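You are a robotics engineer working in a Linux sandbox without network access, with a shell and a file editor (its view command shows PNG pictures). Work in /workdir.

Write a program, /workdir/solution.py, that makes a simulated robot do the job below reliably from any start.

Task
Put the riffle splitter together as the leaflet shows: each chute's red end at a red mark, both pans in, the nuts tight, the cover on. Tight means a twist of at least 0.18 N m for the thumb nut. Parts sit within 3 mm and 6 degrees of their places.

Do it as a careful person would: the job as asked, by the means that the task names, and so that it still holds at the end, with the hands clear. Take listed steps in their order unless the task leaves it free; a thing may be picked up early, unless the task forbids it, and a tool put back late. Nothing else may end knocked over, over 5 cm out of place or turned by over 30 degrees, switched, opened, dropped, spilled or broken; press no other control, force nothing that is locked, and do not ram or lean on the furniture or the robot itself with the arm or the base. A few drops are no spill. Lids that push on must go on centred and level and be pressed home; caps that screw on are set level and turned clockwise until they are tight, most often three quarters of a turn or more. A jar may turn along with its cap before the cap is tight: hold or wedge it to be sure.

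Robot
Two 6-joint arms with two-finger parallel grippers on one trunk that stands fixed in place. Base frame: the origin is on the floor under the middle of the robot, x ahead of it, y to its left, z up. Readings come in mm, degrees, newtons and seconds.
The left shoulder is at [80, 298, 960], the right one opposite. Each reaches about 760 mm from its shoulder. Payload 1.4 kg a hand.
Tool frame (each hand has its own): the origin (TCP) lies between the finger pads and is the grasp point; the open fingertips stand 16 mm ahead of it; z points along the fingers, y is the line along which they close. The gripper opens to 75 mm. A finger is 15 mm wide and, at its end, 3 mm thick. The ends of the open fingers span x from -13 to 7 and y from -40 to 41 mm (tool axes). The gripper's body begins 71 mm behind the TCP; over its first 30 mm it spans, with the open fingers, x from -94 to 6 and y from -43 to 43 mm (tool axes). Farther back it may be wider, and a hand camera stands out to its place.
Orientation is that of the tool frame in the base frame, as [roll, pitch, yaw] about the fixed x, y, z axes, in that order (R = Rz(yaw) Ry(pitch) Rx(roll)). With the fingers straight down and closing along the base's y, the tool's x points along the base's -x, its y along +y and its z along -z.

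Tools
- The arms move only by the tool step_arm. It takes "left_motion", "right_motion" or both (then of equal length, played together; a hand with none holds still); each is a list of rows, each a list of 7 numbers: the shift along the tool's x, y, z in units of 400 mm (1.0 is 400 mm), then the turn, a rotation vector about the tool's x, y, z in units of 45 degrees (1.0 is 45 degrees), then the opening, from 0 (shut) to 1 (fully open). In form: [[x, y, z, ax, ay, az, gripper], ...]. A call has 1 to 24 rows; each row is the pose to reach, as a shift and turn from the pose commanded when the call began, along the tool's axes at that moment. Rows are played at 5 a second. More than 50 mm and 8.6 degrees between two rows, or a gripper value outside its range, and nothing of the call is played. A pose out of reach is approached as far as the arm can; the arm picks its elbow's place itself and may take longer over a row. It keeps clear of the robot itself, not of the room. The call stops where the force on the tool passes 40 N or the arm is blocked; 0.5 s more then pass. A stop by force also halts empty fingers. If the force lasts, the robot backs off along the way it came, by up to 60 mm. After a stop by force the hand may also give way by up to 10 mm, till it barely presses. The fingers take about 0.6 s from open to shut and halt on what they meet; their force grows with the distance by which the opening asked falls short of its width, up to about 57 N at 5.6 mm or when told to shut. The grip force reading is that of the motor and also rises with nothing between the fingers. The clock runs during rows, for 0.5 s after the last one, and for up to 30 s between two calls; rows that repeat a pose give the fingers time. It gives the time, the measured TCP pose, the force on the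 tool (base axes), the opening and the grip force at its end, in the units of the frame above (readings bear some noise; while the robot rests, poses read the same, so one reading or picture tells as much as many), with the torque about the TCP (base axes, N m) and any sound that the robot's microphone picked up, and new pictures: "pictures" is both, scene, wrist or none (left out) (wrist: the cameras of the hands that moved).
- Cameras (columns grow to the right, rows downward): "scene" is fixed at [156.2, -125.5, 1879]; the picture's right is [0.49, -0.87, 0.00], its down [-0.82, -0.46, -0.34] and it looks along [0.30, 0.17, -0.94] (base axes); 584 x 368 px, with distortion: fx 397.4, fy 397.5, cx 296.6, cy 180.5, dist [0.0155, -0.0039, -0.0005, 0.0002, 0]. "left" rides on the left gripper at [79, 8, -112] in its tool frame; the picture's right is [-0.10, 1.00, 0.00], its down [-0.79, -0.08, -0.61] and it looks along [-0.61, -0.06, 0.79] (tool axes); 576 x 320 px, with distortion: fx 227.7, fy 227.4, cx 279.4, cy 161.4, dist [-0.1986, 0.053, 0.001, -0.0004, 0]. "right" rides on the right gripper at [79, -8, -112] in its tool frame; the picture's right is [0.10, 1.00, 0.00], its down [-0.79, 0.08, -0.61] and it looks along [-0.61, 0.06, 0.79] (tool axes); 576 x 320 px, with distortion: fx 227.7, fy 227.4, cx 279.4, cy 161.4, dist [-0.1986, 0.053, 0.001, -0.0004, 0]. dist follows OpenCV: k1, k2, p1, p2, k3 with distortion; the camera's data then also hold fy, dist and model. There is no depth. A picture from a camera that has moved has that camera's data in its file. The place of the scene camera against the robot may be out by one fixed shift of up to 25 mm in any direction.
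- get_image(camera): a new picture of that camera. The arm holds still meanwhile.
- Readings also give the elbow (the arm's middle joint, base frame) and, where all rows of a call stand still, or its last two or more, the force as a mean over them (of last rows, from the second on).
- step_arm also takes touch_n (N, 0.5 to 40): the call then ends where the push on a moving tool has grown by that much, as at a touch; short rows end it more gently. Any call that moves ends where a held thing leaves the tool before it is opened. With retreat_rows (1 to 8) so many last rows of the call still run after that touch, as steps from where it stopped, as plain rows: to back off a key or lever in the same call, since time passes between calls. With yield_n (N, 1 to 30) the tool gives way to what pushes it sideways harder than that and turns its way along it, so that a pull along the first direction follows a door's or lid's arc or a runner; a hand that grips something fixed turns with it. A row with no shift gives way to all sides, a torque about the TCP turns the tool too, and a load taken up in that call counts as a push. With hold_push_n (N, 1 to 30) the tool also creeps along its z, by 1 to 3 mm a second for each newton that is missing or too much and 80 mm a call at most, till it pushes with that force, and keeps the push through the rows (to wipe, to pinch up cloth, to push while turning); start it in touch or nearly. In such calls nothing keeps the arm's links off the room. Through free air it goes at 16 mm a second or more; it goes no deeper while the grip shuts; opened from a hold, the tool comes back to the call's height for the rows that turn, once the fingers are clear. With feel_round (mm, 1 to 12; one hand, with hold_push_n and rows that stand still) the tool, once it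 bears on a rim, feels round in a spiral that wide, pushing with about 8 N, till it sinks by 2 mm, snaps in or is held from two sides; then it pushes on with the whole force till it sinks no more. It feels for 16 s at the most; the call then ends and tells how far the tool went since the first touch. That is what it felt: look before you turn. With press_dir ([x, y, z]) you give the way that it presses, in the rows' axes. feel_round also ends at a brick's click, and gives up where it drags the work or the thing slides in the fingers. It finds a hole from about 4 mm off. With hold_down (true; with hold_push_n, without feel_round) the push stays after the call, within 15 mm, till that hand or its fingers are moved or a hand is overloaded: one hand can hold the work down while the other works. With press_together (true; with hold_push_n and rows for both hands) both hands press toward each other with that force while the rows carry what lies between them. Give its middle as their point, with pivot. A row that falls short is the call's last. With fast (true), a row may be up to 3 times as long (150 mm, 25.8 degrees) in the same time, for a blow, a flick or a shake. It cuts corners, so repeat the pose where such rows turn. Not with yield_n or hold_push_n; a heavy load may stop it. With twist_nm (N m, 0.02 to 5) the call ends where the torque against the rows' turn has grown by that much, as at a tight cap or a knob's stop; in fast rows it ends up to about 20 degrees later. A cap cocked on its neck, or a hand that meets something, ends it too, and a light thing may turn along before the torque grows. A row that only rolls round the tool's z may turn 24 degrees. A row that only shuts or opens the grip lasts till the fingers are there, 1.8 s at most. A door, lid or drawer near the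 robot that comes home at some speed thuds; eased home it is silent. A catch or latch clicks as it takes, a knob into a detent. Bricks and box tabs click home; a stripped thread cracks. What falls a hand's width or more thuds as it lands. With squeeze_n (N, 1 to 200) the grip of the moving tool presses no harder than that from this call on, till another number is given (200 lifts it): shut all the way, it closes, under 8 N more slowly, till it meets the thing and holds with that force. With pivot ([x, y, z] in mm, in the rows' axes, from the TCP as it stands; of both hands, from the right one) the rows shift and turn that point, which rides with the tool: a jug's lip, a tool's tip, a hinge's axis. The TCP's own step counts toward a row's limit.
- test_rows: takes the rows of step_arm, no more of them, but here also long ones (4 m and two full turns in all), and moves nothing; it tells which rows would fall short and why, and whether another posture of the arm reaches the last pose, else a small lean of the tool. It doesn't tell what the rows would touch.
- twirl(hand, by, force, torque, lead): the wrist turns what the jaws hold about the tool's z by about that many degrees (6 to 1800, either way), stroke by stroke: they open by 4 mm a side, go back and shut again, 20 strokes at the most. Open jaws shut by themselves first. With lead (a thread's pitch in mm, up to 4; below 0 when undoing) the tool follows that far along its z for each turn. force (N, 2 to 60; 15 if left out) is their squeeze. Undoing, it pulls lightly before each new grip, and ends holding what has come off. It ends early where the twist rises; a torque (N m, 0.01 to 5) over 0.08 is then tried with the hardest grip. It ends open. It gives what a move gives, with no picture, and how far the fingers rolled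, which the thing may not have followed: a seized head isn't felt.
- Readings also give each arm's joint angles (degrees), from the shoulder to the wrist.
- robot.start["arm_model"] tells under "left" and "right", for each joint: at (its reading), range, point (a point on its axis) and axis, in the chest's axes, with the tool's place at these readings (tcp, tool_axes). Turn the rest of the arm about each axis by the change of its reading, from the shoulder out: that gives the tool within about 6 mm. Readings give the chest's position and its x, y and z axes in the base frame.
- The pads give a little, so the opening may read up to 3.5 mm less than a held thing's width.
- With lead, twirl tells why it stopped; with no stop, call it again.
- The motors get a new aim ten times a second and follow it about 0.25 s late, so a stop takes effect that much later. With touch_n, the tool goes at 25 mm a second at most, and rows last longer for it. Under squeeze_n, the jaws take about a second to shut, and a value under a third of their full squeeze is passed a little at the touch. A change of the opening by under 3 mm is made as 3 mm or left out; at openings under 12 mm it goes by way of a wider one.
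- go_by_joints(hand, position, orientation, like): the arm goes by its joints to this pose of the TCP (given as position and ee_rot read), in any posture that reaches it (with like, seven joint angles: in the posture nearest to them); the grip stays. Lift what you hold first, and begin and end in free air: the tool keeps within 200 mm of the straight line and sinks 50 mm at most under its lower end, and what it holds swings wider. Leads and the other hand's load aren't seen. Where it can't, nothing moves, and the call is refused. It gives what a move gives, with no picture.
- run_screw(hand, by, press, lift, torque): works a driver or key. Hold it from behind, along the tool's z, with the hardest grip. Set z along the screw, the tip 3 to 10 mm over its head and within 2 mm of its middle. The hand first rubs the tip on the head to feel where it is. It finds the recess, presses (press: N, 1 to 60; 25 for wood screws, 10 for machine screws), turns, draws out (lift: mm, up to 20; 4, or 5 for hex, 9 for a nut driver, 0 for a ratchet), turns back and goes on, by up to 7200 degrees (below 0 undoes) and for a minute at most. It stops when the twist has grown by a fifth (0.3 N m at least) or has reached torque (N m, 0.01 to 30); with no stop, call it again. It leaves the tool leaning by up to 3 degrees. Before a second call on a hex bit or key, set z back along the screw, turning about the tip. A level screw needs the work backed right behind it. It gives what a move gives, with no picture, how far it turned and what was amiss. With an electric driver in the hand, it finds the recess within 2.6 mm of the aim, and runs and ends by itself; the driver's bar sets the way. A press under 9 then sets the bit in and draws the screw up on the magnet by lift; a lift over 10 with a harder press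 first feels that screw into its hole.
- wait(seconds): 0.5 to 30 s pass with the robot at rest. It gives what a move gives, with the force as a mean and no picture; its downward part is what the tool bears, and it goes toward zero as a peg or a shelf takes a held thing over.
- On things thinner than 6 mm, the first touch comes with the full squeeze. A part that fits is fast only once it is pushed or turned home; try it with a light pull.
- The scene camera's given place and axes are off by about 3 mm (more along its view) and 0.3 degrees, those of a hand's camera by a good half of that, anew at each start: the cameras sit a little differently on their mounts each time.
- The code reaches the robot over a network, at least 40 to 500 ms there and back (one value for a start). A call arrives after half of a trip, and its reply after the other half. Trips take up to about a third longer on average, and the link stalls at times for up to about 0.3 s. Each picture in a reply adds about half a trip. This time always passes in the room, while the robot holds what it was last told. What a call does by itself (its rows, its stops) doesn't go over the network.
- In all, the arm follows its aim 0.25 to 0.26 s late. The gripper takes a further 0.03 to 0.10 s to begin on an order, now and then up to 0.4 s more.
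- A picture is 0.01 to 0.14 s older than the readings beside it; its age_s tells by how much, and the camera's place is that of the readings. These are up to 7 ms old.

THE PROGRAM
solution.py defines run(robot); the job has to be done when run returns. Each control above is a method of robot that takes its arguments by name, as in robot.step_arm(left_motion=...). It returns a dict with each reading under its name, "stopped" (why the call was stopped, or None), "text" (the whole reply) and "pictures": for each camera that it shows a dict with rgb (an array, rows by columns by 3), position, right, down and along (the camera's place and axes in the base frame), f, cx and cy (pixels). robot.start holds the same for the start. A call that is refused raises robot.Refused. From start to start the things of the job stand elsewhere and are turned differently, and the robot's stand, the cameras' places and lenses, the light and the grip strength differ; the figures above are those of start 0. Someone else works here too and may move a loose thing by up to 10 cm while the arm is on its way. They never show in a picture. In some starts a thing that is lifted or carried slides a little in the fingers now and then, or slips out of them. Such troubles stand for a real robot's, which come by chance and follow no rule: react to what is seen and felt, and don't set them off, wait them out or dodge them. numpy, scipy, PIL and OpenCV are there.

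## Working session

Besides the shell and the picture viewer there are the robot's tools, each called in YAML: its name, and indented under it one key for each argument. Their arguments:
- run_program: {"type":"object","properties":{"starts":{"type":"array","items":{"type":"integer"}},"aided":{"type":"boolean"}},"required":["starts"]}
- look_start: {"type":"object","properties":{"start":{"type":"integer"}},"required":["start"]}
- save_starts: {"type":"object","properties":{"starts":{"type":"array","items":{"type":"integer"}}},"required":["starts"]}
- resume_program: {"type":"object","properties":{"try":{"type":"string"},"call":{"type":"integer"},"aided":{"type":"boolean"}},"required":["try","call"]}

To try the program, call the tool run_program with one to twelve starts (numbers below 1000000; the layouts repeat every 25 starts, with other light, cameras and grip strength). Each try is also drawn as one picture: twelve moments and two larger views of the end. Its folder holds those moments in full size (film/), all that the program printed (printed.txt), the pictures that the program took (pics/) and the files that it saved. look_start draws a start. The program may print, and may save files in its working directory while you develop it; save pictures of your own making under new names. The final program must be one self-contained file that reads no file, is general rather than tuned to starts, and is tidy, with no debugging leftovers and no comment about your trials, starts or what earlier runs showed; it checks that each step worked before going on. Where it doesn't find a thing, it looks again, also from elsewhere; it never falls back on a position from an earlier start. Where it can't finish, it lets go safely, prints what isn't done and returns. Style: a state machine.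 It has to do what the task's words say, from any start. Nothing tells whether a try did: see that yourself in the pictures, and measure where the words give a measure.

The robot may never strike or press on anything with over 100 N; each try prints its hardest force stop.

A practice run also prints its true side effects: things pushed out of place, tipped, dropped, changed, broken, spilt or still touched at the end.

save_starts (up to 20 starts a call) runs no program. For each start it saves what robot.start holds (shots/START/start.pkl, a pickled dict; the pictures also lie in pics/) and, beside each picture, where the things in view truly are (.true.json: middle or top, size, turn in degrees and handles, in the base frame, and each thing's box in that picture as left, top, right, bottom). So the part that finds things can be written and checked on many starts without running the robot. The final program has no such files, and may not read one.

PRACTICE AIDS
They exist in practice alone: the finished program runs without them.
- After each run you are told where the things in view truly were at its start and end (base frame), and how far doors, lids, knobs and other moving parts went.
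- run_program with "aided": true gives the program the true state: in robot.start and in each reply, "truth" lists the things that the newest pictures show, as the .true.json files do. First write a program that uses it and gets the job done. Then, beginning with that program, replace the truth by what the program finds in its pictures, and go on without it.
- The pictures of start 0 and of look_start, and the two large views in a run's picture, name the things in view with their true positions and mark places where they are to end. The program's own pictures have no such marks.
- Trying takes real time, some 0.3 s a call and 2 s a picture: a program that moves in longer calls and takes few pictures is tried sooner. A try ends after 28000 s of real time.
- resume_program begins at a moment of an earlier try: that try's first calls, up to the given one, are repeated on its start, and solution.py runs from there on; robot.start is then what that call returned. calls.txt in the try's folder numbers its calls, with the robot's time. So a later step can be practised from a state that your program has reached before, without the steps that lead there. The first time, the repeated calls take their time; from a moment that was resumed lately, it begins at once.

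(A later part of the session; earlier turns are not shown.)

```bash
cd /workdir; wc -l src/*.py; cat src/a_geo.py src/d_kin.py src/h_arm.py
```

```text
   114 src/a_geo.py
   154 src/b_shape.py
   136 src/c_parts.py
    54 src/d_kin.py
    99 src/e_view.py
   268 src/f_belief.py
   172 src/f_find.py
    56 src/g_grips.py
   298 src/h_arm.py
   236 src/i_plan.py
   136 src/j_eyes.py
   250 src/k_hands.py
    81 src/l_nuts.py
   175 src/m_job.py
  2229 total
from collections import Counter, defaultdict, namedtuple
from contextlib import suppress
from enum import Enum
from itertools import islice, product, takewhile

import cv2
import numpy as np
from scipy.linalg import block_diag
from scipy.ndimage import gaussian_filter1d
from scipy.sparse.csgraph import dijkstra
from scipy.spatial.transform import Rotation

# ---------------------------------------------------------------- geometry
# Lengths are in mm, angles in degrees; a pose is a 4 x 4 matrix.

EX, EY, EZ = np.eye(3)


def unit(v):
    v = np.asarray(v, float)
    return v / np.maximum(np.linalg.norm(v, axis=-1, keepdims=True), 1e-9)


def shift(x=0.0, y=0.0, z=0.0):
    T = np.eye(4)
    T[:3, 3] = x, y, z
    return T


def turn(vector):
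    T = np.eye(4)
    T[:3, :3] = cv2.Rodrigues(np.radians(np.asarray(vector, float)))[0]
    return T


def rx(angle):
    return turn(EX * angle)


def ry(angle):
    return turn(EY * angle)


def rz(angle):
    return turn(EZ * angle)


def inv(T):
    U = np.eye(4)
    U[:3, :3] = T[:3, :3].T
    U[:3, 3] = -T[:3, :3].T @ T[:3, 3]
    return U


def apply(T, points):
    return np.asarray(points, float) @ T[:3, :3].T + T[:3, 3]


def rotvec(T):
    return Rotation.from_matrix(T[:3, :3]).as_rotvec(degrees=True)


def nudge(T, d):
    """T shifted by d[:3] and turned about its own origin by d[3:], both along the outer axes."""
    U = turn(d[3:]) @ T
    U[:3, 3] = T[:3, 3] + d[:3]
    return U


def gap(A, B):
    """The nudge that takes A to B."""
    return np.r_[B[:3, 3] - A[:3, 3], rotvec(B @ inv(A))]


def yaw_of(T):
    return float(np.degrees(np.arctan2(T[1, 0] - T[0, 1], T[0, 0] + T[1, 1])))


def tilt_of(T):
    return float(np.degrees(np.arccos(np.clip(T[2, 2], -1, 1))))


def wrap(angle, period=360.0):
    return (angle + period / 2) % period - period / 2


def flat(x, y, z, yaw):
    return shift(x, y, z) @ rz(yaw)


def skew(v):
    return np.array([[0, -v[2], v[1]], [v[2], 0, -v[0]], [-v[1], v[0], 0.0]])


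def lever(source, target):
    """Matrix that re-expresses a nudge about the point source as one about the point target."""
    M = np.eye(6)
    M[:3, 3:] = -skew(np.asarray(target) - source) * np.radians(1)
    return M


def spread(*sigmas):
    return np.diag(np.square(np.array(sigmas, float)))


def about(T, cov):
    """Covariance along a part's own axes of a small motion that is given at the pose T on that part."""
    M = block_diag(T[:3, :3], T[:3, :3])
    M = lever(T[:3, 3], np.zeros(3)) @ M
    return M @ cov @ M.T


def corners_of(xs, ys, zs):
    return np.array([(x, y, z) for x in xs for y in ys for z in zs], float)
# ---------------------------------------------------------------- kinematics

LIMITS = np.array([[-148, 173], [-88, 118], [27, 175], [-88, 88], [2, 178], [-118, 118]], float)
UPPER_ARM, FOREARM, FOREARM_RISE, WRIST_DROP = 264.0, 245.0, 60.0, 74.0
WRIST_TO_TCP = np.array([44.0, 0, 166.3])
DOWN = np.diag([-1.0, 1, -1, 1])      # fingers down, camera toward the robot


def chain(sign, q):
    """Tool pose in the base frame, and each joint's axis and a point on it; sign is 1 left and -1 right."""
    angles = np.radians([-sign * q[0], q[1], q[2] - 90, q[3] - 90, sign * (q[4] - 90), sign * q[5]])
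    links = ((60, 300 * sign, 960), (20, 0, 0), (0, 0, UPPER_ARM), (FOREARM, 0, FOREARM_RISE), (0, 0, -WRIST_DROP), (0, 0, 0))
    T, axes, points = np.eye(4), np.zeros((6, 3)), np.zeros((6, 3))
    for j, (axis, way) in enumerate(zip((2, 1, 1, 1, 0, 2), (-sign, 1, 1, 1, sign, sign))):
        T[:3, 3] += T[:3, :3] @ links[j]
        axes[j], points[j] = way * T[:3, axis], T[:3, 3]
        u, v, c, s = (axis + 1) % 3, (axis + 2) % 3, np.cos(angles[j]), np.sin(angles[j])
        T[:3, u], T[:3, v] = c * T[:3, u] + s * T[:3, v], c * T[:3, v] - s * T[:3, u]
    return T @ DOWN @ shift(*WRIST_TO_TCP), axes, points


def joints_for(sign, T):
    """Joint angles for a tool pose in the base frame, or for a stack of them; NaN beyond the arm's length."""
    x, y, z = np.moveaxis(T[..., :3, 3] - T[..., :3, :3] @ WRIST_TO_TCP - [60, 300 * sign, 960], -1, 0)
    heading = np.arctan2(y, x)
    c, s, R = np.cos(heading)[..., None], np.sin(heading)[..., None], (T @ DOWN)[..., :3, :3]
    ahead, left = c * R[..., 0, :] + s * R[..., 1, :], c * R[..., 1, :] - s * R[..., 0, :]
    pitch, roll = np.arctan2(ahead[..., 2], R[..., 2, 2]), np.arctan2(left[..., 0], left[..., 1])
    side = np.arcsin(np.clip(-left[..., 2], -1, 1))
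    out, up = np.hypot(x, y) - 20 + WRIST_DROP * np.sin(pitch), z + WRIST_DROP * np.cos(pitch)
    fore = np.hypot(FOREARM, FOREARM_RISE)
    cosine = (out ** 2 + up ** 2 - UPPER_ARM ** 2 - fore ** 2) / (2 * UPPER_ARM * fore)
    bend = np.arccos(np.where(np.abs(cosine) > 1, np.nan, cosine))
    shoulder = np.arctan2(out, up) - np.arctan2(fore * np.sin(bend), UPPER_ARM + fore * cosine)
    elbow = bend + np.arctan2(FOREARM_RISE, FOREARM)
    return np.degrees(np.stack([-sign * heading, shoulder, elbow, pitch + np.pi - shoulder - elbow,
                                np.pi / 2 + sign * side, sign * roll], -1))


def joint_room(q):
    """Degrees left to the nearest joint limit; those to a straight elbow count a third."""
    return np.nan_to_num(np.minimum((q - LIMITS[:, 0]) / (1, 1, 3, 1, 1, 1), LIMITS[:, 1] - q).min(-1), nan=-99)


def twists(axes, points):
    """Columns (shift of the origin, turn) per degree about each axis."""
    return np.vstack([np.cross(points, axes).T * np.radians(1), axes.T])


def body_twists(T):
    """Twists of the shifts along, and turns about, a pose's own axes."""
    return np.hstack([np.vstack([T[:3, :3], np.zeros((3, 3))]), twists(T[:3, :3].T, np.tile(T[:3, 3], (3, 1)))])


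# ---------------------------------------------------------------- moving an arm
# Friction keeps each joint behind its command by about PLAY, so commands lead the wanted angles by that much.

PLAY = np.array([.3, 1.2, .78, .6, .62, .56])
PLAY_PER_MM = np.array([0, .0035, .002, .002, 0, 0])        # it grows as the arm stretches
ROUGH = np.array([.1, .22, .32, .28, .13, .14])             # and varies by this much from move to move
JOINT_SETS = [np.array(chosen, bool) for chosen in product((0, 1), repeat=6)][1:]
DETOURS = ((30, 0, 0), (55, 0, 0), (100, 0, 0), (45, 25, 0), (70, 45, 0), (130, 70, 0), (20, 70, 0), (190, 130, 0),
           (25, 0, 70), (25, 0, -70), (40, 30, 120), (40, 30, -120))                  # up, back, to the left
FULL_WIDTH = 75.0


class Trouble(Exception):
    """A step did not work out; the scene has to be looked at again."""


def read_pose(reply, side):
    T = shift(*reply[side + '_position'])
    T[:3, :3] = Rotation.from_euler('xyz', reply[side + '_ee_rot'], degrees=True).as_matrix()
    return T


def camera_pose(picture):
    T = shift(*picture['position'])
    T[:3, :3] = Rotation.from_matrix(np.array([picture['right'], picture['down'], picture['along']]).T).as_matrix()
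    return T


def blend(A, B, share):
    return nudge(A, gap(A, B) * share)


def eased(count):
    """Shares of a way that starts briskly and ends slowly."""
    t = np.arange(1, count + 1) / count
    return t * (1 + t - t * t) if count > 2 else t


class Friction:
    """Learns by how much each joint trails its command: a sag, and a play against the way it last moved."""

    def __init__(self, sign):
        self.sign, self.mean, self.cov = sign, np.zeros((6, 2)), np.eye(2) * ROUGH[:, None, None] ** 2

    def lag(self, q, heading):
        points = chain(self.sign, q)[2]
        stretch = np.linalg.norm((points[5] - points[0])[:2]) - 373
        return self.mean[:, 0] + heading * (PLAY + PLAY_PER_MM * max(stretch, -100) + self.mean[:, 1])

    def doubt(self, sag, play=0.0):
        self.cov += spread(sag, play) * ROUGH[:, None, None] ** 2

    def learn(self, q, moved, heading, command):
        far = 0.3 + min(np.linalg.norm(moved) / 60, 0.6)
        self.doubt(far, far)
        miss = command - q - self.lag(q, heading)
        h = np.c_[np.ones(6), heading]
        pull = np.einsum('jab,jb->ja', self.cov, h)
        noise = (ROUGH * (0.25 + np.minimum(np.abs(moved) / 6, 1))) ** 2
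        gain = pull * (((moved * heading > 0.03) | (miss * heading > 0)) / (np.sum(pull * h, 1) + noise))[:, None]
        self.mean += gain * miss[:, None]
        self.mean[:, 1] = np.clip(self.mean[:, 1], -0.5 * PLAY, PLAY)
        self.cov -= gain[:, :, None] * pull[:, None, :]


class Arm(Limb):
    def __init__(self, robot, belief, side):
        self.robot, self.side = robot, side
        mount = inv(read_pose(robot.start, side)) @ camera_pose(robot.start['pictures'][side])
        super().__init__(belief, 1 if side == 'left' else -1, mount)
        self.heading, self.friction, self.chance = np.zeros(6), Friction(self.sign), np.random.default_rng(0)
        self.take(robot.start)
        self.command, self.opening = self.q.copy(), self.width
        self.parked, self.fixed, self.grip = False, False, None

    # -- talking to the robot

    def take(self, reply):
        q = joints_for(self.sign, read_pose(reply, self.side))
        listed = np.array(reply[self.side + '_joint angles'], float)[[0, 1, 3, 4, 5, 6]]
        self.read(q if np.abs(q - listed).max() < 1 else listed, self.heading)
        self.width, self.reply = reply[self.side + '_width'], reply
        self.picture = (reply.get('pictures') or {}).get(self.side)

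    def view(self):
        picture = self.picture or self.robot.get_image(camera=self.side)['pictures'][self.side]
        self.picture = None
        return View(picture, self.mount(), self.width)

    def send(self, commands, openings=None, look=False, **options):
        """Plays joint commands, one a row."""
        openings = np.broadcast_to(self.opening if openings is None else openings, len(commands))
        rows, last = [], self.command
        for command, opening in zip(np.clip(commands, LIMITS[:, 0] + 1, LIMITS[:, 1] - 1), openings):
            step = gap(chain(self.sign, last)[0], chain(self.sign, command)[0])
            count = int(max(np.linalg.norm(step[:3]) / 44, np.linalg.norm(step[3:]) / 7.6)) + 1
            rows += [(q, opening) for q in np.linspace(last, command, count + 1)[1:]]
            last = command
        while rows:
            batch, rows = rows[:24], rows[24:]
            back, motion = inv(chain(self.sign, self.command)[0]), []
            for q, opening in batch:
                T = back @ chain(self.sign, q)[0]
                motion.append(np.r_[T[:3, 3] / 400, rotvec(T) / 45, np.clip(opening / FULL_WIDTH, 0, 1)].tolist())
            if look and not rows:
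                options['pictures'] = 'wrist'
            reply = self.robot.step_arm(**{self.side + '_motion': motion}, **options)
            self.command, self.opening = batch[-1][0], float(batch[-1][1])
            self.take(reply)
            if reply['stopped'] or any('out of reach' in key for key in reply):
                self.command = self.q.copy()
                self.friction.doubt(3)
                raise Trouble('the %s arm stopped: %s' % (self.side, reply['stopped'] or 'out of reach'))

    def follow(self, path, free=True, **options):
        """Leads the joints through the readings of path; free says that nothing is touched at its end."""
        at, command, commands, first = self.q, self.command, [], np.zeros(6)
        for q in path:
            moving = np.abs(q - at) > 0.03
            self.heading = np.where(moving, np.sign(q - at), self.heading)
            first = np.where((first == 0) & moving, self.heading, first) if len(commands) < 3 else first
            command, at = np.where(moving, q + self.friction.lag(q, self.heading), command), np.where(moving, q, at)
            commands.append(command)
        before, taut = self.q, self.q + self.friction.lag(self.q, 0.8 * first)
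        taut = np.where(first * (taut - self.command) > 0, taut, self.command)
        self.send([taut] + commands + commands[-1:], **options)
        if free:
            self.friction.learn(self.q, self.q - before, self.heading, self.command)

    def fingers(self, opening, **options):
        self.send([self.command], opening, **options)

    # -- what the hand may meet

    def load(self):
        return next((part for part in self.belief.parts if part.holder is self), None)

    def gripping(self):
        """Whether the shut fingers are as far apart as the grip is wide."""
        return max(0.9, self.grip.width - 4.5) < self.width < self.grip.width + 2.5

    def pieces(self, pose, width):
        load = self.load()
        return hand_pieces(self.sign, pose, width) + ([(load.shape, pose @ load.pose)] if load else [])

    def obstacles(self, *without):
        others = [piece for arm in self.belief.limbs if arm is not self for piece in arm.pieces(arm.where(), arm.width)]
        parts = [(part.shape, part.where()) for part in self.belief.parts if part not in without and not isinstance(part.holder, Limb)]
        return others + parts + self.belief.walls + self.belief.unknown

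    def room(self, poses):
        return joint_room(self.joints(poses))

    # -- long ways

    def leg(self, a, b, pace):
        """Readings from a to b, about pace mm apart."""
        way = gap(self.where(a), self.where(b))
        count = int(max(np.linalg.norm(way[:3]), 5 * np.linalg.norm(way[3:]), 4 * np.abs(b - a).max()) / pace) + 1
        return [a + (b - a) * share for share in eased(count)]

    def waypoints(self, goal):
        """Readings to choose a way from, and for each the end (0 or 1) that it is a short step from."""
        nodes, ends = [self.q, goal], [-1, -1]
        for end in (0, 1):
            pose = self.where(nodes[end])
            home = unit([*(np.array([60, 300 * self.sign]) - pose[:2, 3]), 0])
            for up, back, aside in DETOURS:
                nodes.append(self.joints(shift(*(home * back + up * EZ + aside * EY)) @ pose))
                ends.append(end)
        for share, rise in self.chance.uniform((0, 20), (1, 200), (70, 2)):
            between = self.where(self.q + (goal - self.q) * share)
            nodes.append(self.joints(nudge(between, self.chance.normal((-rise / 2, 0, rise, 0, 0, 0), (50, 40, 0, 5, 10, 12)))))
            ends.append(-1)
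        keep = [i for i, q in enumerate(nodes) if i < 2 or joint_room(q) > 1.5]
        return np.array([nodes[i] for i in keep]), np.array(ends)[keep]

    def route(self, goal, width):
        """Readings along the shortest way to goal that keeps clear of everything."""
        obstacles, width = self.obstacles(), max(width, self.width)

        def room(q, enough):
            return clearance(self.pieces(self.where(q), width), obstacles, enough)

        def clear(a, b, margin):
            steps = self.leg(a, b, 16)[:-1]
            return all(room(q, margin) >= margin for q in steps[2::4] + steps[::4] + steps[1::2])

        for wanted in (22, 14, 14, 8, 8):
            nodes, ends = self.waypoints(goal)
            rooms = np.array([room(q, wanted) for q in nodes])
            margins = np.full((len(nodes), len(nodes)), float(wanted))
            for end in (0, 1):
                margins[end, ends == end] = margins[ends == end, end] = min(rooms[end], 14) - 3
            if np.abs(goal - self.q).max() < 8:
                margins[0, 1] = min(*rooms[:2], 14) - 3
            costs = np.linalg.norm((nodes[:, None] - nodes) * (7, 6, 5, 4, 3, 3), axis=2) + 40
            costs[np.minimum.outer(rooms, rooms) < margins] = 0
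            known = set()
            for _ in range(120):
                onward = dijkstra(costs.T, indices=1, return_predecessors=True)[1]
                if onward[0] < 0:
                    break
                legs = [(0, onward[0])]
                while legs[-1][1] != 1:
                    legs.append((legs[-1][1], onward[legs[-1][1]]))
                for i, j in set(legs) - known:
                    if not clear(nodes[i], nodes[j], margins[i, j]):
                        costs[i, j] = 0
                        break
                    known.add((i, j))
                else:
                    return [q for i, j in legs for q in self.leg(nodes[i], nodes[j], 36)]
        raise Trouble('no free way for the %s arm' % self.side)

    def viewpoint(self, point, yaw, lean, distance):
        """The free pose that points the fingers at point most nearly in this way."""
        obstacles = self.obstacles()
        options = product(range(-90, 91, 15), range(0, 56, 8), (1, 1.3, 1.7, 2.2))
        for y, l, k in sorted(options, key=lambda o: abs(o[0] - yaw) / 30 + abs(o[1] - lean) / 15 + 2 * o[2]):
            pose = hold(point, y, l) @ shift(z=-k * distance)
            if self.room(pose) > 4 and clearance(self.pieces(pose, self.width), obstacles, 28) >= 28:
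                return pose
        raise Trouble('no place for the %s camera' % self.side)

    def travel(self, pose, opening=None, look=False):
        if self.room(pose) < 0:
            raise Trouble("out of the %s arm's reach" % self.side)
        path = self.route(self.joints(pose), opening or 0)
        self.parked = False
        self.follow(path, openings=opening, look=look)

    def park(self):
        if not self.parked:
            self.travel(hold((250, 420 * self.sign, 250), 0, 0))
            self.parked = True

    # -- short ways

    def glide(self, goal, pace=6, **options):
        """Goes straight to goal, about pace mm a row, or as far as the arm reaches."""
        here = self.where()
        way = gap(here, goal)
        count = int(max(np.linalg.norm(way[:3]), np.linalg.norm(way[3:]) * 4) / pace) + 1
        path = list(takewhile(lambda q: joint_room(q) > 0, (self.joints(blend(here, goal, s)) for s in eased(count))))
        self.follow(path or [self.q], **options)

    def rise(self, height, **options):
        """Goes straight up, drawing back only as far as the reach demands."""
        here = self.where()
        home = unit([*(np.array([60, 300 * self.sign]) - here[:2, 3]), 0])
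        goals = [shift(*(home * back + height * EZ)) @ here for back in (0, 3, 6, 10, 15, 25)]
        self.glide(next((goal for goal in goals if self.room(goal) > 1), goals[0]), 8, **options)


class Guide:
    """Steers a pose that rides on the tool, or on the part in it, to goals that are given on another part."""

    def __init__(self, arm, carrier, point, base, tolerance):
        self.arm, self.carrier, self.point, self.base, self.tolerance = arm, carrier, point, base, np.array(tolerance)

    def where(self):
        return inv(self.base.where()) @ self.carrier.where() @ self.point

    def tool(self, goal):
        return self.base.where() @ goal @ inv(self.carrier.where() @ self.point) @ self.arm.where()

    def miss(self, goal):
        """The way to goal, along the goal's axes."""
        return gap(inv(goal) @ self.where(), np.eye(4))

    def steer(self, goal, **options):
        """One short step to goal, made with those joints that promise to end nearest to it."""
        arm = self.arm
        _, axes, points = chain(arm.sign, arm.q + arm.hidden())
        local = inv(self.base.where() @ goal) @ shift(z=-arm.belief.height)
        rates = twists(axes @ local[:3, :3].T, apply(local, points) - (inv(goal) @ self.where())[:3, 3]) / self.tolerance[:, None]
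        wanted, best = self.miss(goal) / self.tolerance, (np.inf, np.zeros(6))
        for chosen in JOINT_SETS:
            step, part = np.zeros(6), rates[:, chosen]
            step[chosen] = np.linalg.solve(part.T @ part + 0.02 * np.eye(chosen.sum()), part.T @ wanted)
            scatter = ROUGH * np.where(step * arm.heading > 0, 0.3, 0.7) * chosen
            cost = np.sum((wanted - rates @ step) ** 2) + np.sum((rates * scatter) ** 2)
            if cost < best[0] and joint_room(arm.q + step) > 0:
                best = cost, step
        arm.follow(arm.leg(arm.q, arm.q + best[1], 2.5), **options)

    def settle(self, goal, slack, tries=5):
        """Steers until each part of the miss is within slack."""
        for _ in range(tries):
            if np.all(np.abs(self.miss(goal)) < slack):
                break
            self.steer(goal)

    def trace(self, goals, **options):
        """Passes through goals, one a row."""
        path = [self.arm.joints(self.tool(goal)) for goal in goals]
        self.arm.follow([q for q in path if joint_room(q) > 0] or [self.arm.q], **options)
```

```bash
cd /workdir; cat src/k_hands.py
```

```text
# ---------------------------------------------------------------- handling the parts

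SLOP = dict(chute=(.3, 1.5, .3), pan=(2, 1.5, 1), hopper=(3, 1.5, 1), nut=(.5, 3, .5), cover=(1, 2, 1.5))   # degrees in the fingers
WEIGHT = dict(chute=1, pan=3, hopper=4, nut=0.5, cover=3)             # how much a load changes the joints' lag
TRIALS = ((0, 0), (0, 0), (1, 0), (-1, 0), (0, 1), (0, -1))           # offsets with which to try for a hole


class Hands(Eyes):
    """Takes parts, sets them down and fits them, watching each through the hand's camera."""

    def confirm(self, arm, part):
        """Makes sure that a part is still where it was seen."""
        self.belief.loosen(part.index, RESTING * 9)
        self.review(arm, self.look(arm))
        if part not in self.belief.parts:
            raise Trouble('the %s is not where it was' % part.kind)

    def look_at_load(self, arm, watcher=None, slide=1.0):
        """Looks at a held part, which may have slid between the pads."""
        load = arm.load()
        if not arm.gripping():
            raise Trouble('the %s has slipped' % load.kind)
        self.belief.loosen(load.index, about(inv(load.pose), spread(slide, .05, slide, *SLOP[load.kind])))
        self.look(watcher or arm)
        note('  held', gap(SAME, arm.grip.pose @ load.pose).round(1), load.shown, load.match)  # DEV

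    def take(self, part, arm, grip):
        guide = Guide(arm, arm, SAME, part, (2, 1.2, 1.5, 1.5, 2.5, 1.5))

        def above(height):
            return inv(part.where()) @ shift(z=height) @ part.where() @ grip.pose

        self.use(arm)
        arm.travel(guide.tool(above(HOVER)), grip.opening, look=True)
        self.confirm(arm, part)
        if np.abs(guide.miss(above(HOVER))[:3]).max() > 15:
            raise Trouble('the %s has been moved' % part.kind)
        guide.steer(above(20))
        guide.settle(above(20), (5, 3, 5, 4, 5, 4), 2)
        guide.steer(grip.pose, look=True)
        self.look(arm)
        guide.settle(grip.pose, (2.5, 2.5, 2.5, 2.5, 4, 2.5), 3)
        miss = guide.miss(grip.pose)
        arm.grip = grip
        arm.fingers(0)
        note('  take', miss.round(1), 'width', arm.width, part.shown, part.match)  # DEV
        if not arm.gripping():
            arm.fingers(grip.opening)
            raise Trouble('the fingers missed the %s' % part.kind)
        tool = grip.pose @ nudge(SAME, -miss * (1, 0, 1, 0, 1, 0))
        part.put(arm, arm.where() @ inv(tool), about(tool, spread(1.2, .15, 1.2, *SLOP[part.kind])))
        part.seat = None
        arm.friction.doubt(WEIGHT[part.kind])
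        arm.rise(HOVER, look=True)
        self.look_at_load(arm, slide=0.5)

    def let_go(self, arm, opening, holder, pose, doubt):
        """Opens the fingers and lifts them off; the part is expected at pose on its new holder."""
        part = arm.load()
        arm.fingers(opening)
        part.put(holder, holder.where() @ pose if holder else pose, doubt)
        arm.friction.doubt(WEIGHT[part.kind])
        arm.rise(HOVER, look=True)

    def set_down(self, move):
        arm = move.arm
        guide = Guide(arm, move.part, SAME, Part(self.belief, None, move.goal, None), (2, 2, 1, 1, 1, 2))
        arm.travel(guide.tool(shift(z=HOVER)), look=True)
        self.look_at_load(arm, slide=2)
        guide.steer(shift(z=9))
        guide.settle(shift(z=6), (4, 4, 4, 2.5, 2.5, 4), 2)
        guide.steer(shift(z=-2.5), free=False)
        note('  down', guide.miss(SAME).round(1))  # DEV
        rest = move.part.where()
        self.let_go(arm, move.grip.opening, None, flat(*rest[:2, 3], 0, yaw_of(rest)), ON_BENCH)
        self.confirm(arm, move.part)

    def guide_load(self, move, point, tolerance):
        """A guide for that point of the load which is to end at point on the frame."""
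        return Guide(move.arm, move.part, inv(move.goal) @ shift(*point), self.frame, tolerance)

    def bring(self, guide, goal):
        """Carries the load to goal over the frame, and looks at both."""
        guide.arm.travel(guide.tool(goal), look=True)
        self.look_at_load(guide.arm, slide=2)
        if self.frame.match < 0.3:
            raise Trouble('the frame is not where it was')

    def fit_chute(self, move):
        """Dips the chute's near corner into the slot, then levels it, and lets it drop the last bit."""
        guide = self.guide_load(move, (-CHUTE_END, move.goal[1, 3], SLOT_FLOOR), (1.3, .4, 1.8, 1, 2, .7))

        def at(x, y, z, pitch):
            return shift(x - CHUTE_END, move.goal[1, 3] + y, z) @ ry(-pitch)

        self.bring(guide, at(3, 0, 128, 10))
        guide.settle(at(3, 0, 119, 10), (6, 3, 16, 3, 4, 3))
        for y in (0, 0, .7, -.7, 1.3, -1.3):
            guide.steer(at(3, y, 98, 10))
            guide.settle(at(3, y, 97, 10), (2.2, .6, 3.5, 1.5, 3, 1), 3)
            guide.steer(at(3, y, 82, 10), free=False)
            note('  dip', guide.miss(at(3, y, 82, 10)).round(1))  # DEV
            if guide.where()[2, 3] < RAIL_TOP - 3:
                guide.steer(at(-3, y, 82, 8), free=False)
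                guide.steer(at(-2, y, 76, 0), free=False)
                note('  level', guide.miss(at(-2, y, 76, 0)).round(1))  # DEV
                if apply(guide.where(), 2 * CHUTE_END * EX)[2] < RAIL_TOP - 5.5:
                    return self.let_go(move.arm, move.grip.width + 9, self.frame, move.goal, spread(1, 1, 3, 2, 2, 1))
            move.arm.glide(guide.tool(at(3, 0, 102, 10)), look=True)
            self.look_at_load(move.arm)
        raise Trouble('the chute does not go into its slot')

    def fit_pan(self, move):
        """Sets the pan's front end into the bay first, then lowers the end that is held."""
        end, side = grip_end(move.goal, move.grip), np.sign(move.goal[0, 3])
        front = move.goal[:3, 3] - end * PAN_END * EY
        guide, back = self.guide_load(move, front, (.7, 1, 1.5, .8, 1.5, .6)), max(move.along, 9)

        def at(x, y, z, slope):
            return shift(*front) @ shift(side * x, end * y, z) @ rx(end * slope)

        self.bring(guide, at(10, back, 30, 8))
        for x in (1, 0, 2.5, -1):
            guide.steer(at(x + 1, back, 16, 8), look=True)
            self.look_at_load(move.arm, slide=0.3)
            guide.settle(at(x, back, 13, 8), (1.3, 3, 3.5, 2, 2.5, 1), 4)
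            guide.steer(at(x, back, -2, 8), free=False, look=True)
            self.look_at_load(move.arm, slide=0.3)
            note('  front', guide.miss(at(0, back, 0, 8)).round(1))  # DEV
            if guide.miss(at(0, back, 0, 8))[2] > -4.5:
                break
        else:
            raise Trouble('the pan does not go into its bay')
        rest = at(0, move.along, 0, pan_slope(move.along))
        if not move.along:
            guide.steer(at(0, 0, -1, 4.5), free=False, look=True)
            self.look_at_load(move.arm, slide=0.3)
            guide.settle(at(0, 0, -0.5, 4), (1.5, 1.5, 4, 1.5, 4, .8), 3)
        guide.steer(shift(z=-1.5) @ rest, free=False)
        note('  rest', guide.miss(rest).round(1))  # DEV
        sideways = (guide.where()[:3, 3] - rest[:3, 3]) * (1, 1, 0)
        self.let_go(move.arm, move.grip.width + RELEASE, self.frame, shift(*sideways) @ rest @ inv(guide.point),
                    spread(2, 2, 2, 1.5, 2, 1))

    def push_pan(self, pan, goal, end, push):
        """Pushes a pan along its bay with the fingertips until it drops in."""
        arm = push.arm
        guide = Guide(arm, arm, push.tip, self.frame, (.8, .8, 1.5, 3, 3, 3))

        def at(back, up=0):
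            return push.place @ shift(0, end * back, up)

        self.use(arm)
        arm.travel(guide.tool(at(end * pan.pose[1, 3] + 12, HOVER)), PUSH_OPENING, look=True)
        self.look(arm)
        guide.steer(at(end * pan.pose[1, 3] + 12, 15))
        guide.settle(at(end * pan.pose[1, 3] + 8), (2, 5, 3, 5, 5, 5), 3)
        for along in (40, 10, 0, -1.5, -3, -5):
            if along < end * pan.pose[1, 3] - 1.5:
                arm.glide(guide.tool(at(along)), 3, free=False, look=True)
                reached = min(end * (guide.where()[1, 3] - push.place[1, 3]), end * pan.pose[1, 3])
                front = goal[:3, 3] - end * PAN_END * EY
                pose = shift(*front) @ shift(y=end * max(reached, -2)) @ rx(end * pan_slope(reached)) @ shift(*-front) @ goal
                pan.put(self.frame, self.frame.where() @ pose, spread(2, 2.5, 1.5, 1, 1, 1.2))
                self.look(arm)
                note('  pushed', along, round(reached, 1), gap(goal, pan.pose).round(1), pan.shown, pan.match)  # DEV
        arm.glide(guide.tool(at(14, 4)))
        arm.rise(HOVER, look=True)

    def fit_hopper(self, move):
        """Threads the near ear onto its stud, then swings the far ear onto the other while the free hand watches."""
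        arm, end = move.arm, grip_end(move.goal, move.grip)
        watcher = next(other for other in self.arms if other is not arm)
        near, far = (self.guide_load(move, (0, k * STUD_Y, SHELF_TOP), tolerance)
                     for k, tolerance in ((end, (.45, .45, 1.5, .6, .8, .6)), (-end, (.4, 1.5, 1.5, .6, .8, .25))))

        def at(z, slope, x=0, y=0, yaw=0):
            return shift(x, end * STUD_Y + y, z) @ rz(yaw) @ rx(-end * slope)

        def beyond(slope):
            return at(121, slope) @ shift(y=-2 * end * STUD_Y)

        self.bring(near, at(150, 3.5))
        self.look_at(watcher, apply(self.frame.where(), (0, -end * STUD_Y, STUD_TOP)), 40 * end, 24, 70)
        for x, y in TRIALS:
            near.steer(at(138, 3.5, x, y), look=True)
            self.look_at_load(arm, slide=0.3)
            near.settle(at(135, 3.5, x, y), (.7, .7, 2.5, 1, 1.5, 1.5))
            near.steer(at(121, 3.5, x, y), free=False, look=True)
            self.look_at_load(arm, slide=0.3)
            note('  near ear', near.miss(at(121, 3.5)).round(1))  # DEV
            if near.where()[2, 3] < STUD_TOP - 3:
                break
        else:
            raise Trouble('the hopper does not go onto the near stud')
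        for swing in (0, 1, 2, 0, 2, 3.5):
            for _ in range(0 if swing else 5):
                self.look_at_load(arm, watcher, 0.1)
                note('  far ear', far.miss(beyond(3.2)).round(1))  # DEV
                if np.all(np.abs(far.miss(beyond(3.2))) < (.8, 9, 3, 9, 2, 9)):
                    break
                far.steer(beyond(3.2), free=False)
            far.steer(beyond(-1), free=False)
            if swing:
                near.trace([at(121, -1.2, yaw=swing * np.sin(t)) for t in np.linspace(0, 2 * np.pi, int(8 + 8 * swing))], free=False)
            self.look_at_load(arm, watcher, 0.1)
            note('  far in', swing, far.miss(beyond(0)).round(1))  # DEV
            if far.where()[2, 3] < STUD_TOP - 4:
                break
        else:
            raise Trouble('the hopper does not go onto the far stud')
        near.steer(at(SHELF_TOP - 2, 0), free=False)
        self.let_go(arm, move.grip.width + RELEASE, self.frame, move.goal, spread(1, 1, 3, 1, 2, .5))
        self.look(watcher)

    def fit_nut(self, move):
        """Lowers the nut over its stud until it rests on the thread."""
        guide = self.guide_load(move, move.goal[:3, 3], (.45, .45, 1.5, 1.5, 1.5, 4))

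        def at(z, x=0, y=0):
            return shift(x, move.goal[1, 3] + y, z)

        self.bring(guide, at(160))
        for x, y in TRIALS:
            guide.steer(at(139, x, y), look=True)
            self.look_at_load(move.arm, slide=0.3)
            guide.settle(at(135, x, y), (.7, .7, 2.5, 2, 2, 8))
            for _ in range(2):
                guide.steer(at(120, x, y), free=False, look=True)
                self.look_at_load(move.arm, slide=0.3)
                note('  on stud', guide.miss(at(NUT_LOOSE)).round(1))  # DEV
                if guide.where()[2, 3] < STUD_TOP - 4:
                    return self.let_go(move.arm, move.grip.width + RELEASE, self.frame, move.goal, spread(.5, .5, 3, 1, 1, .1))
        raise Trouble('the nut does not go onto its stud')

    def fit_cover(self, move):
        guide = self.guide_load(move, move.goal[:3, 3], (.5, .5, 1.5, .5, .8, .4))
        self.bring(guide, shift(z=COVER_SEAT + HOVER))
        for x, y in TRIALS:
            guide.steer(shift(x, y, COVER_SEAT + 17), look=True)
            self.look_at_load(move.arm, slide=0.3)
            guide.settle(shift(x, y, COVER_SEAT + 12), (.8, .8, 2.5, 1, 1.5, .5))
            guide.steer(shift(x, y, COVER_SEAT - 5), free=False, look=True)
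            self.look_at_load(move.arm, slide=0.3)
            note('  cover', guide.miss(shift(z=COVER_SEAT)).round(1))  # DEV
            if guide.where()[2, 3] < COVER_SEAT + 3:
                break
        self.let_go(move.arm, move.grip.width + RELEASE, self.frame, move.goal, spread(2, 2, 3, 1, 2, 1))
```

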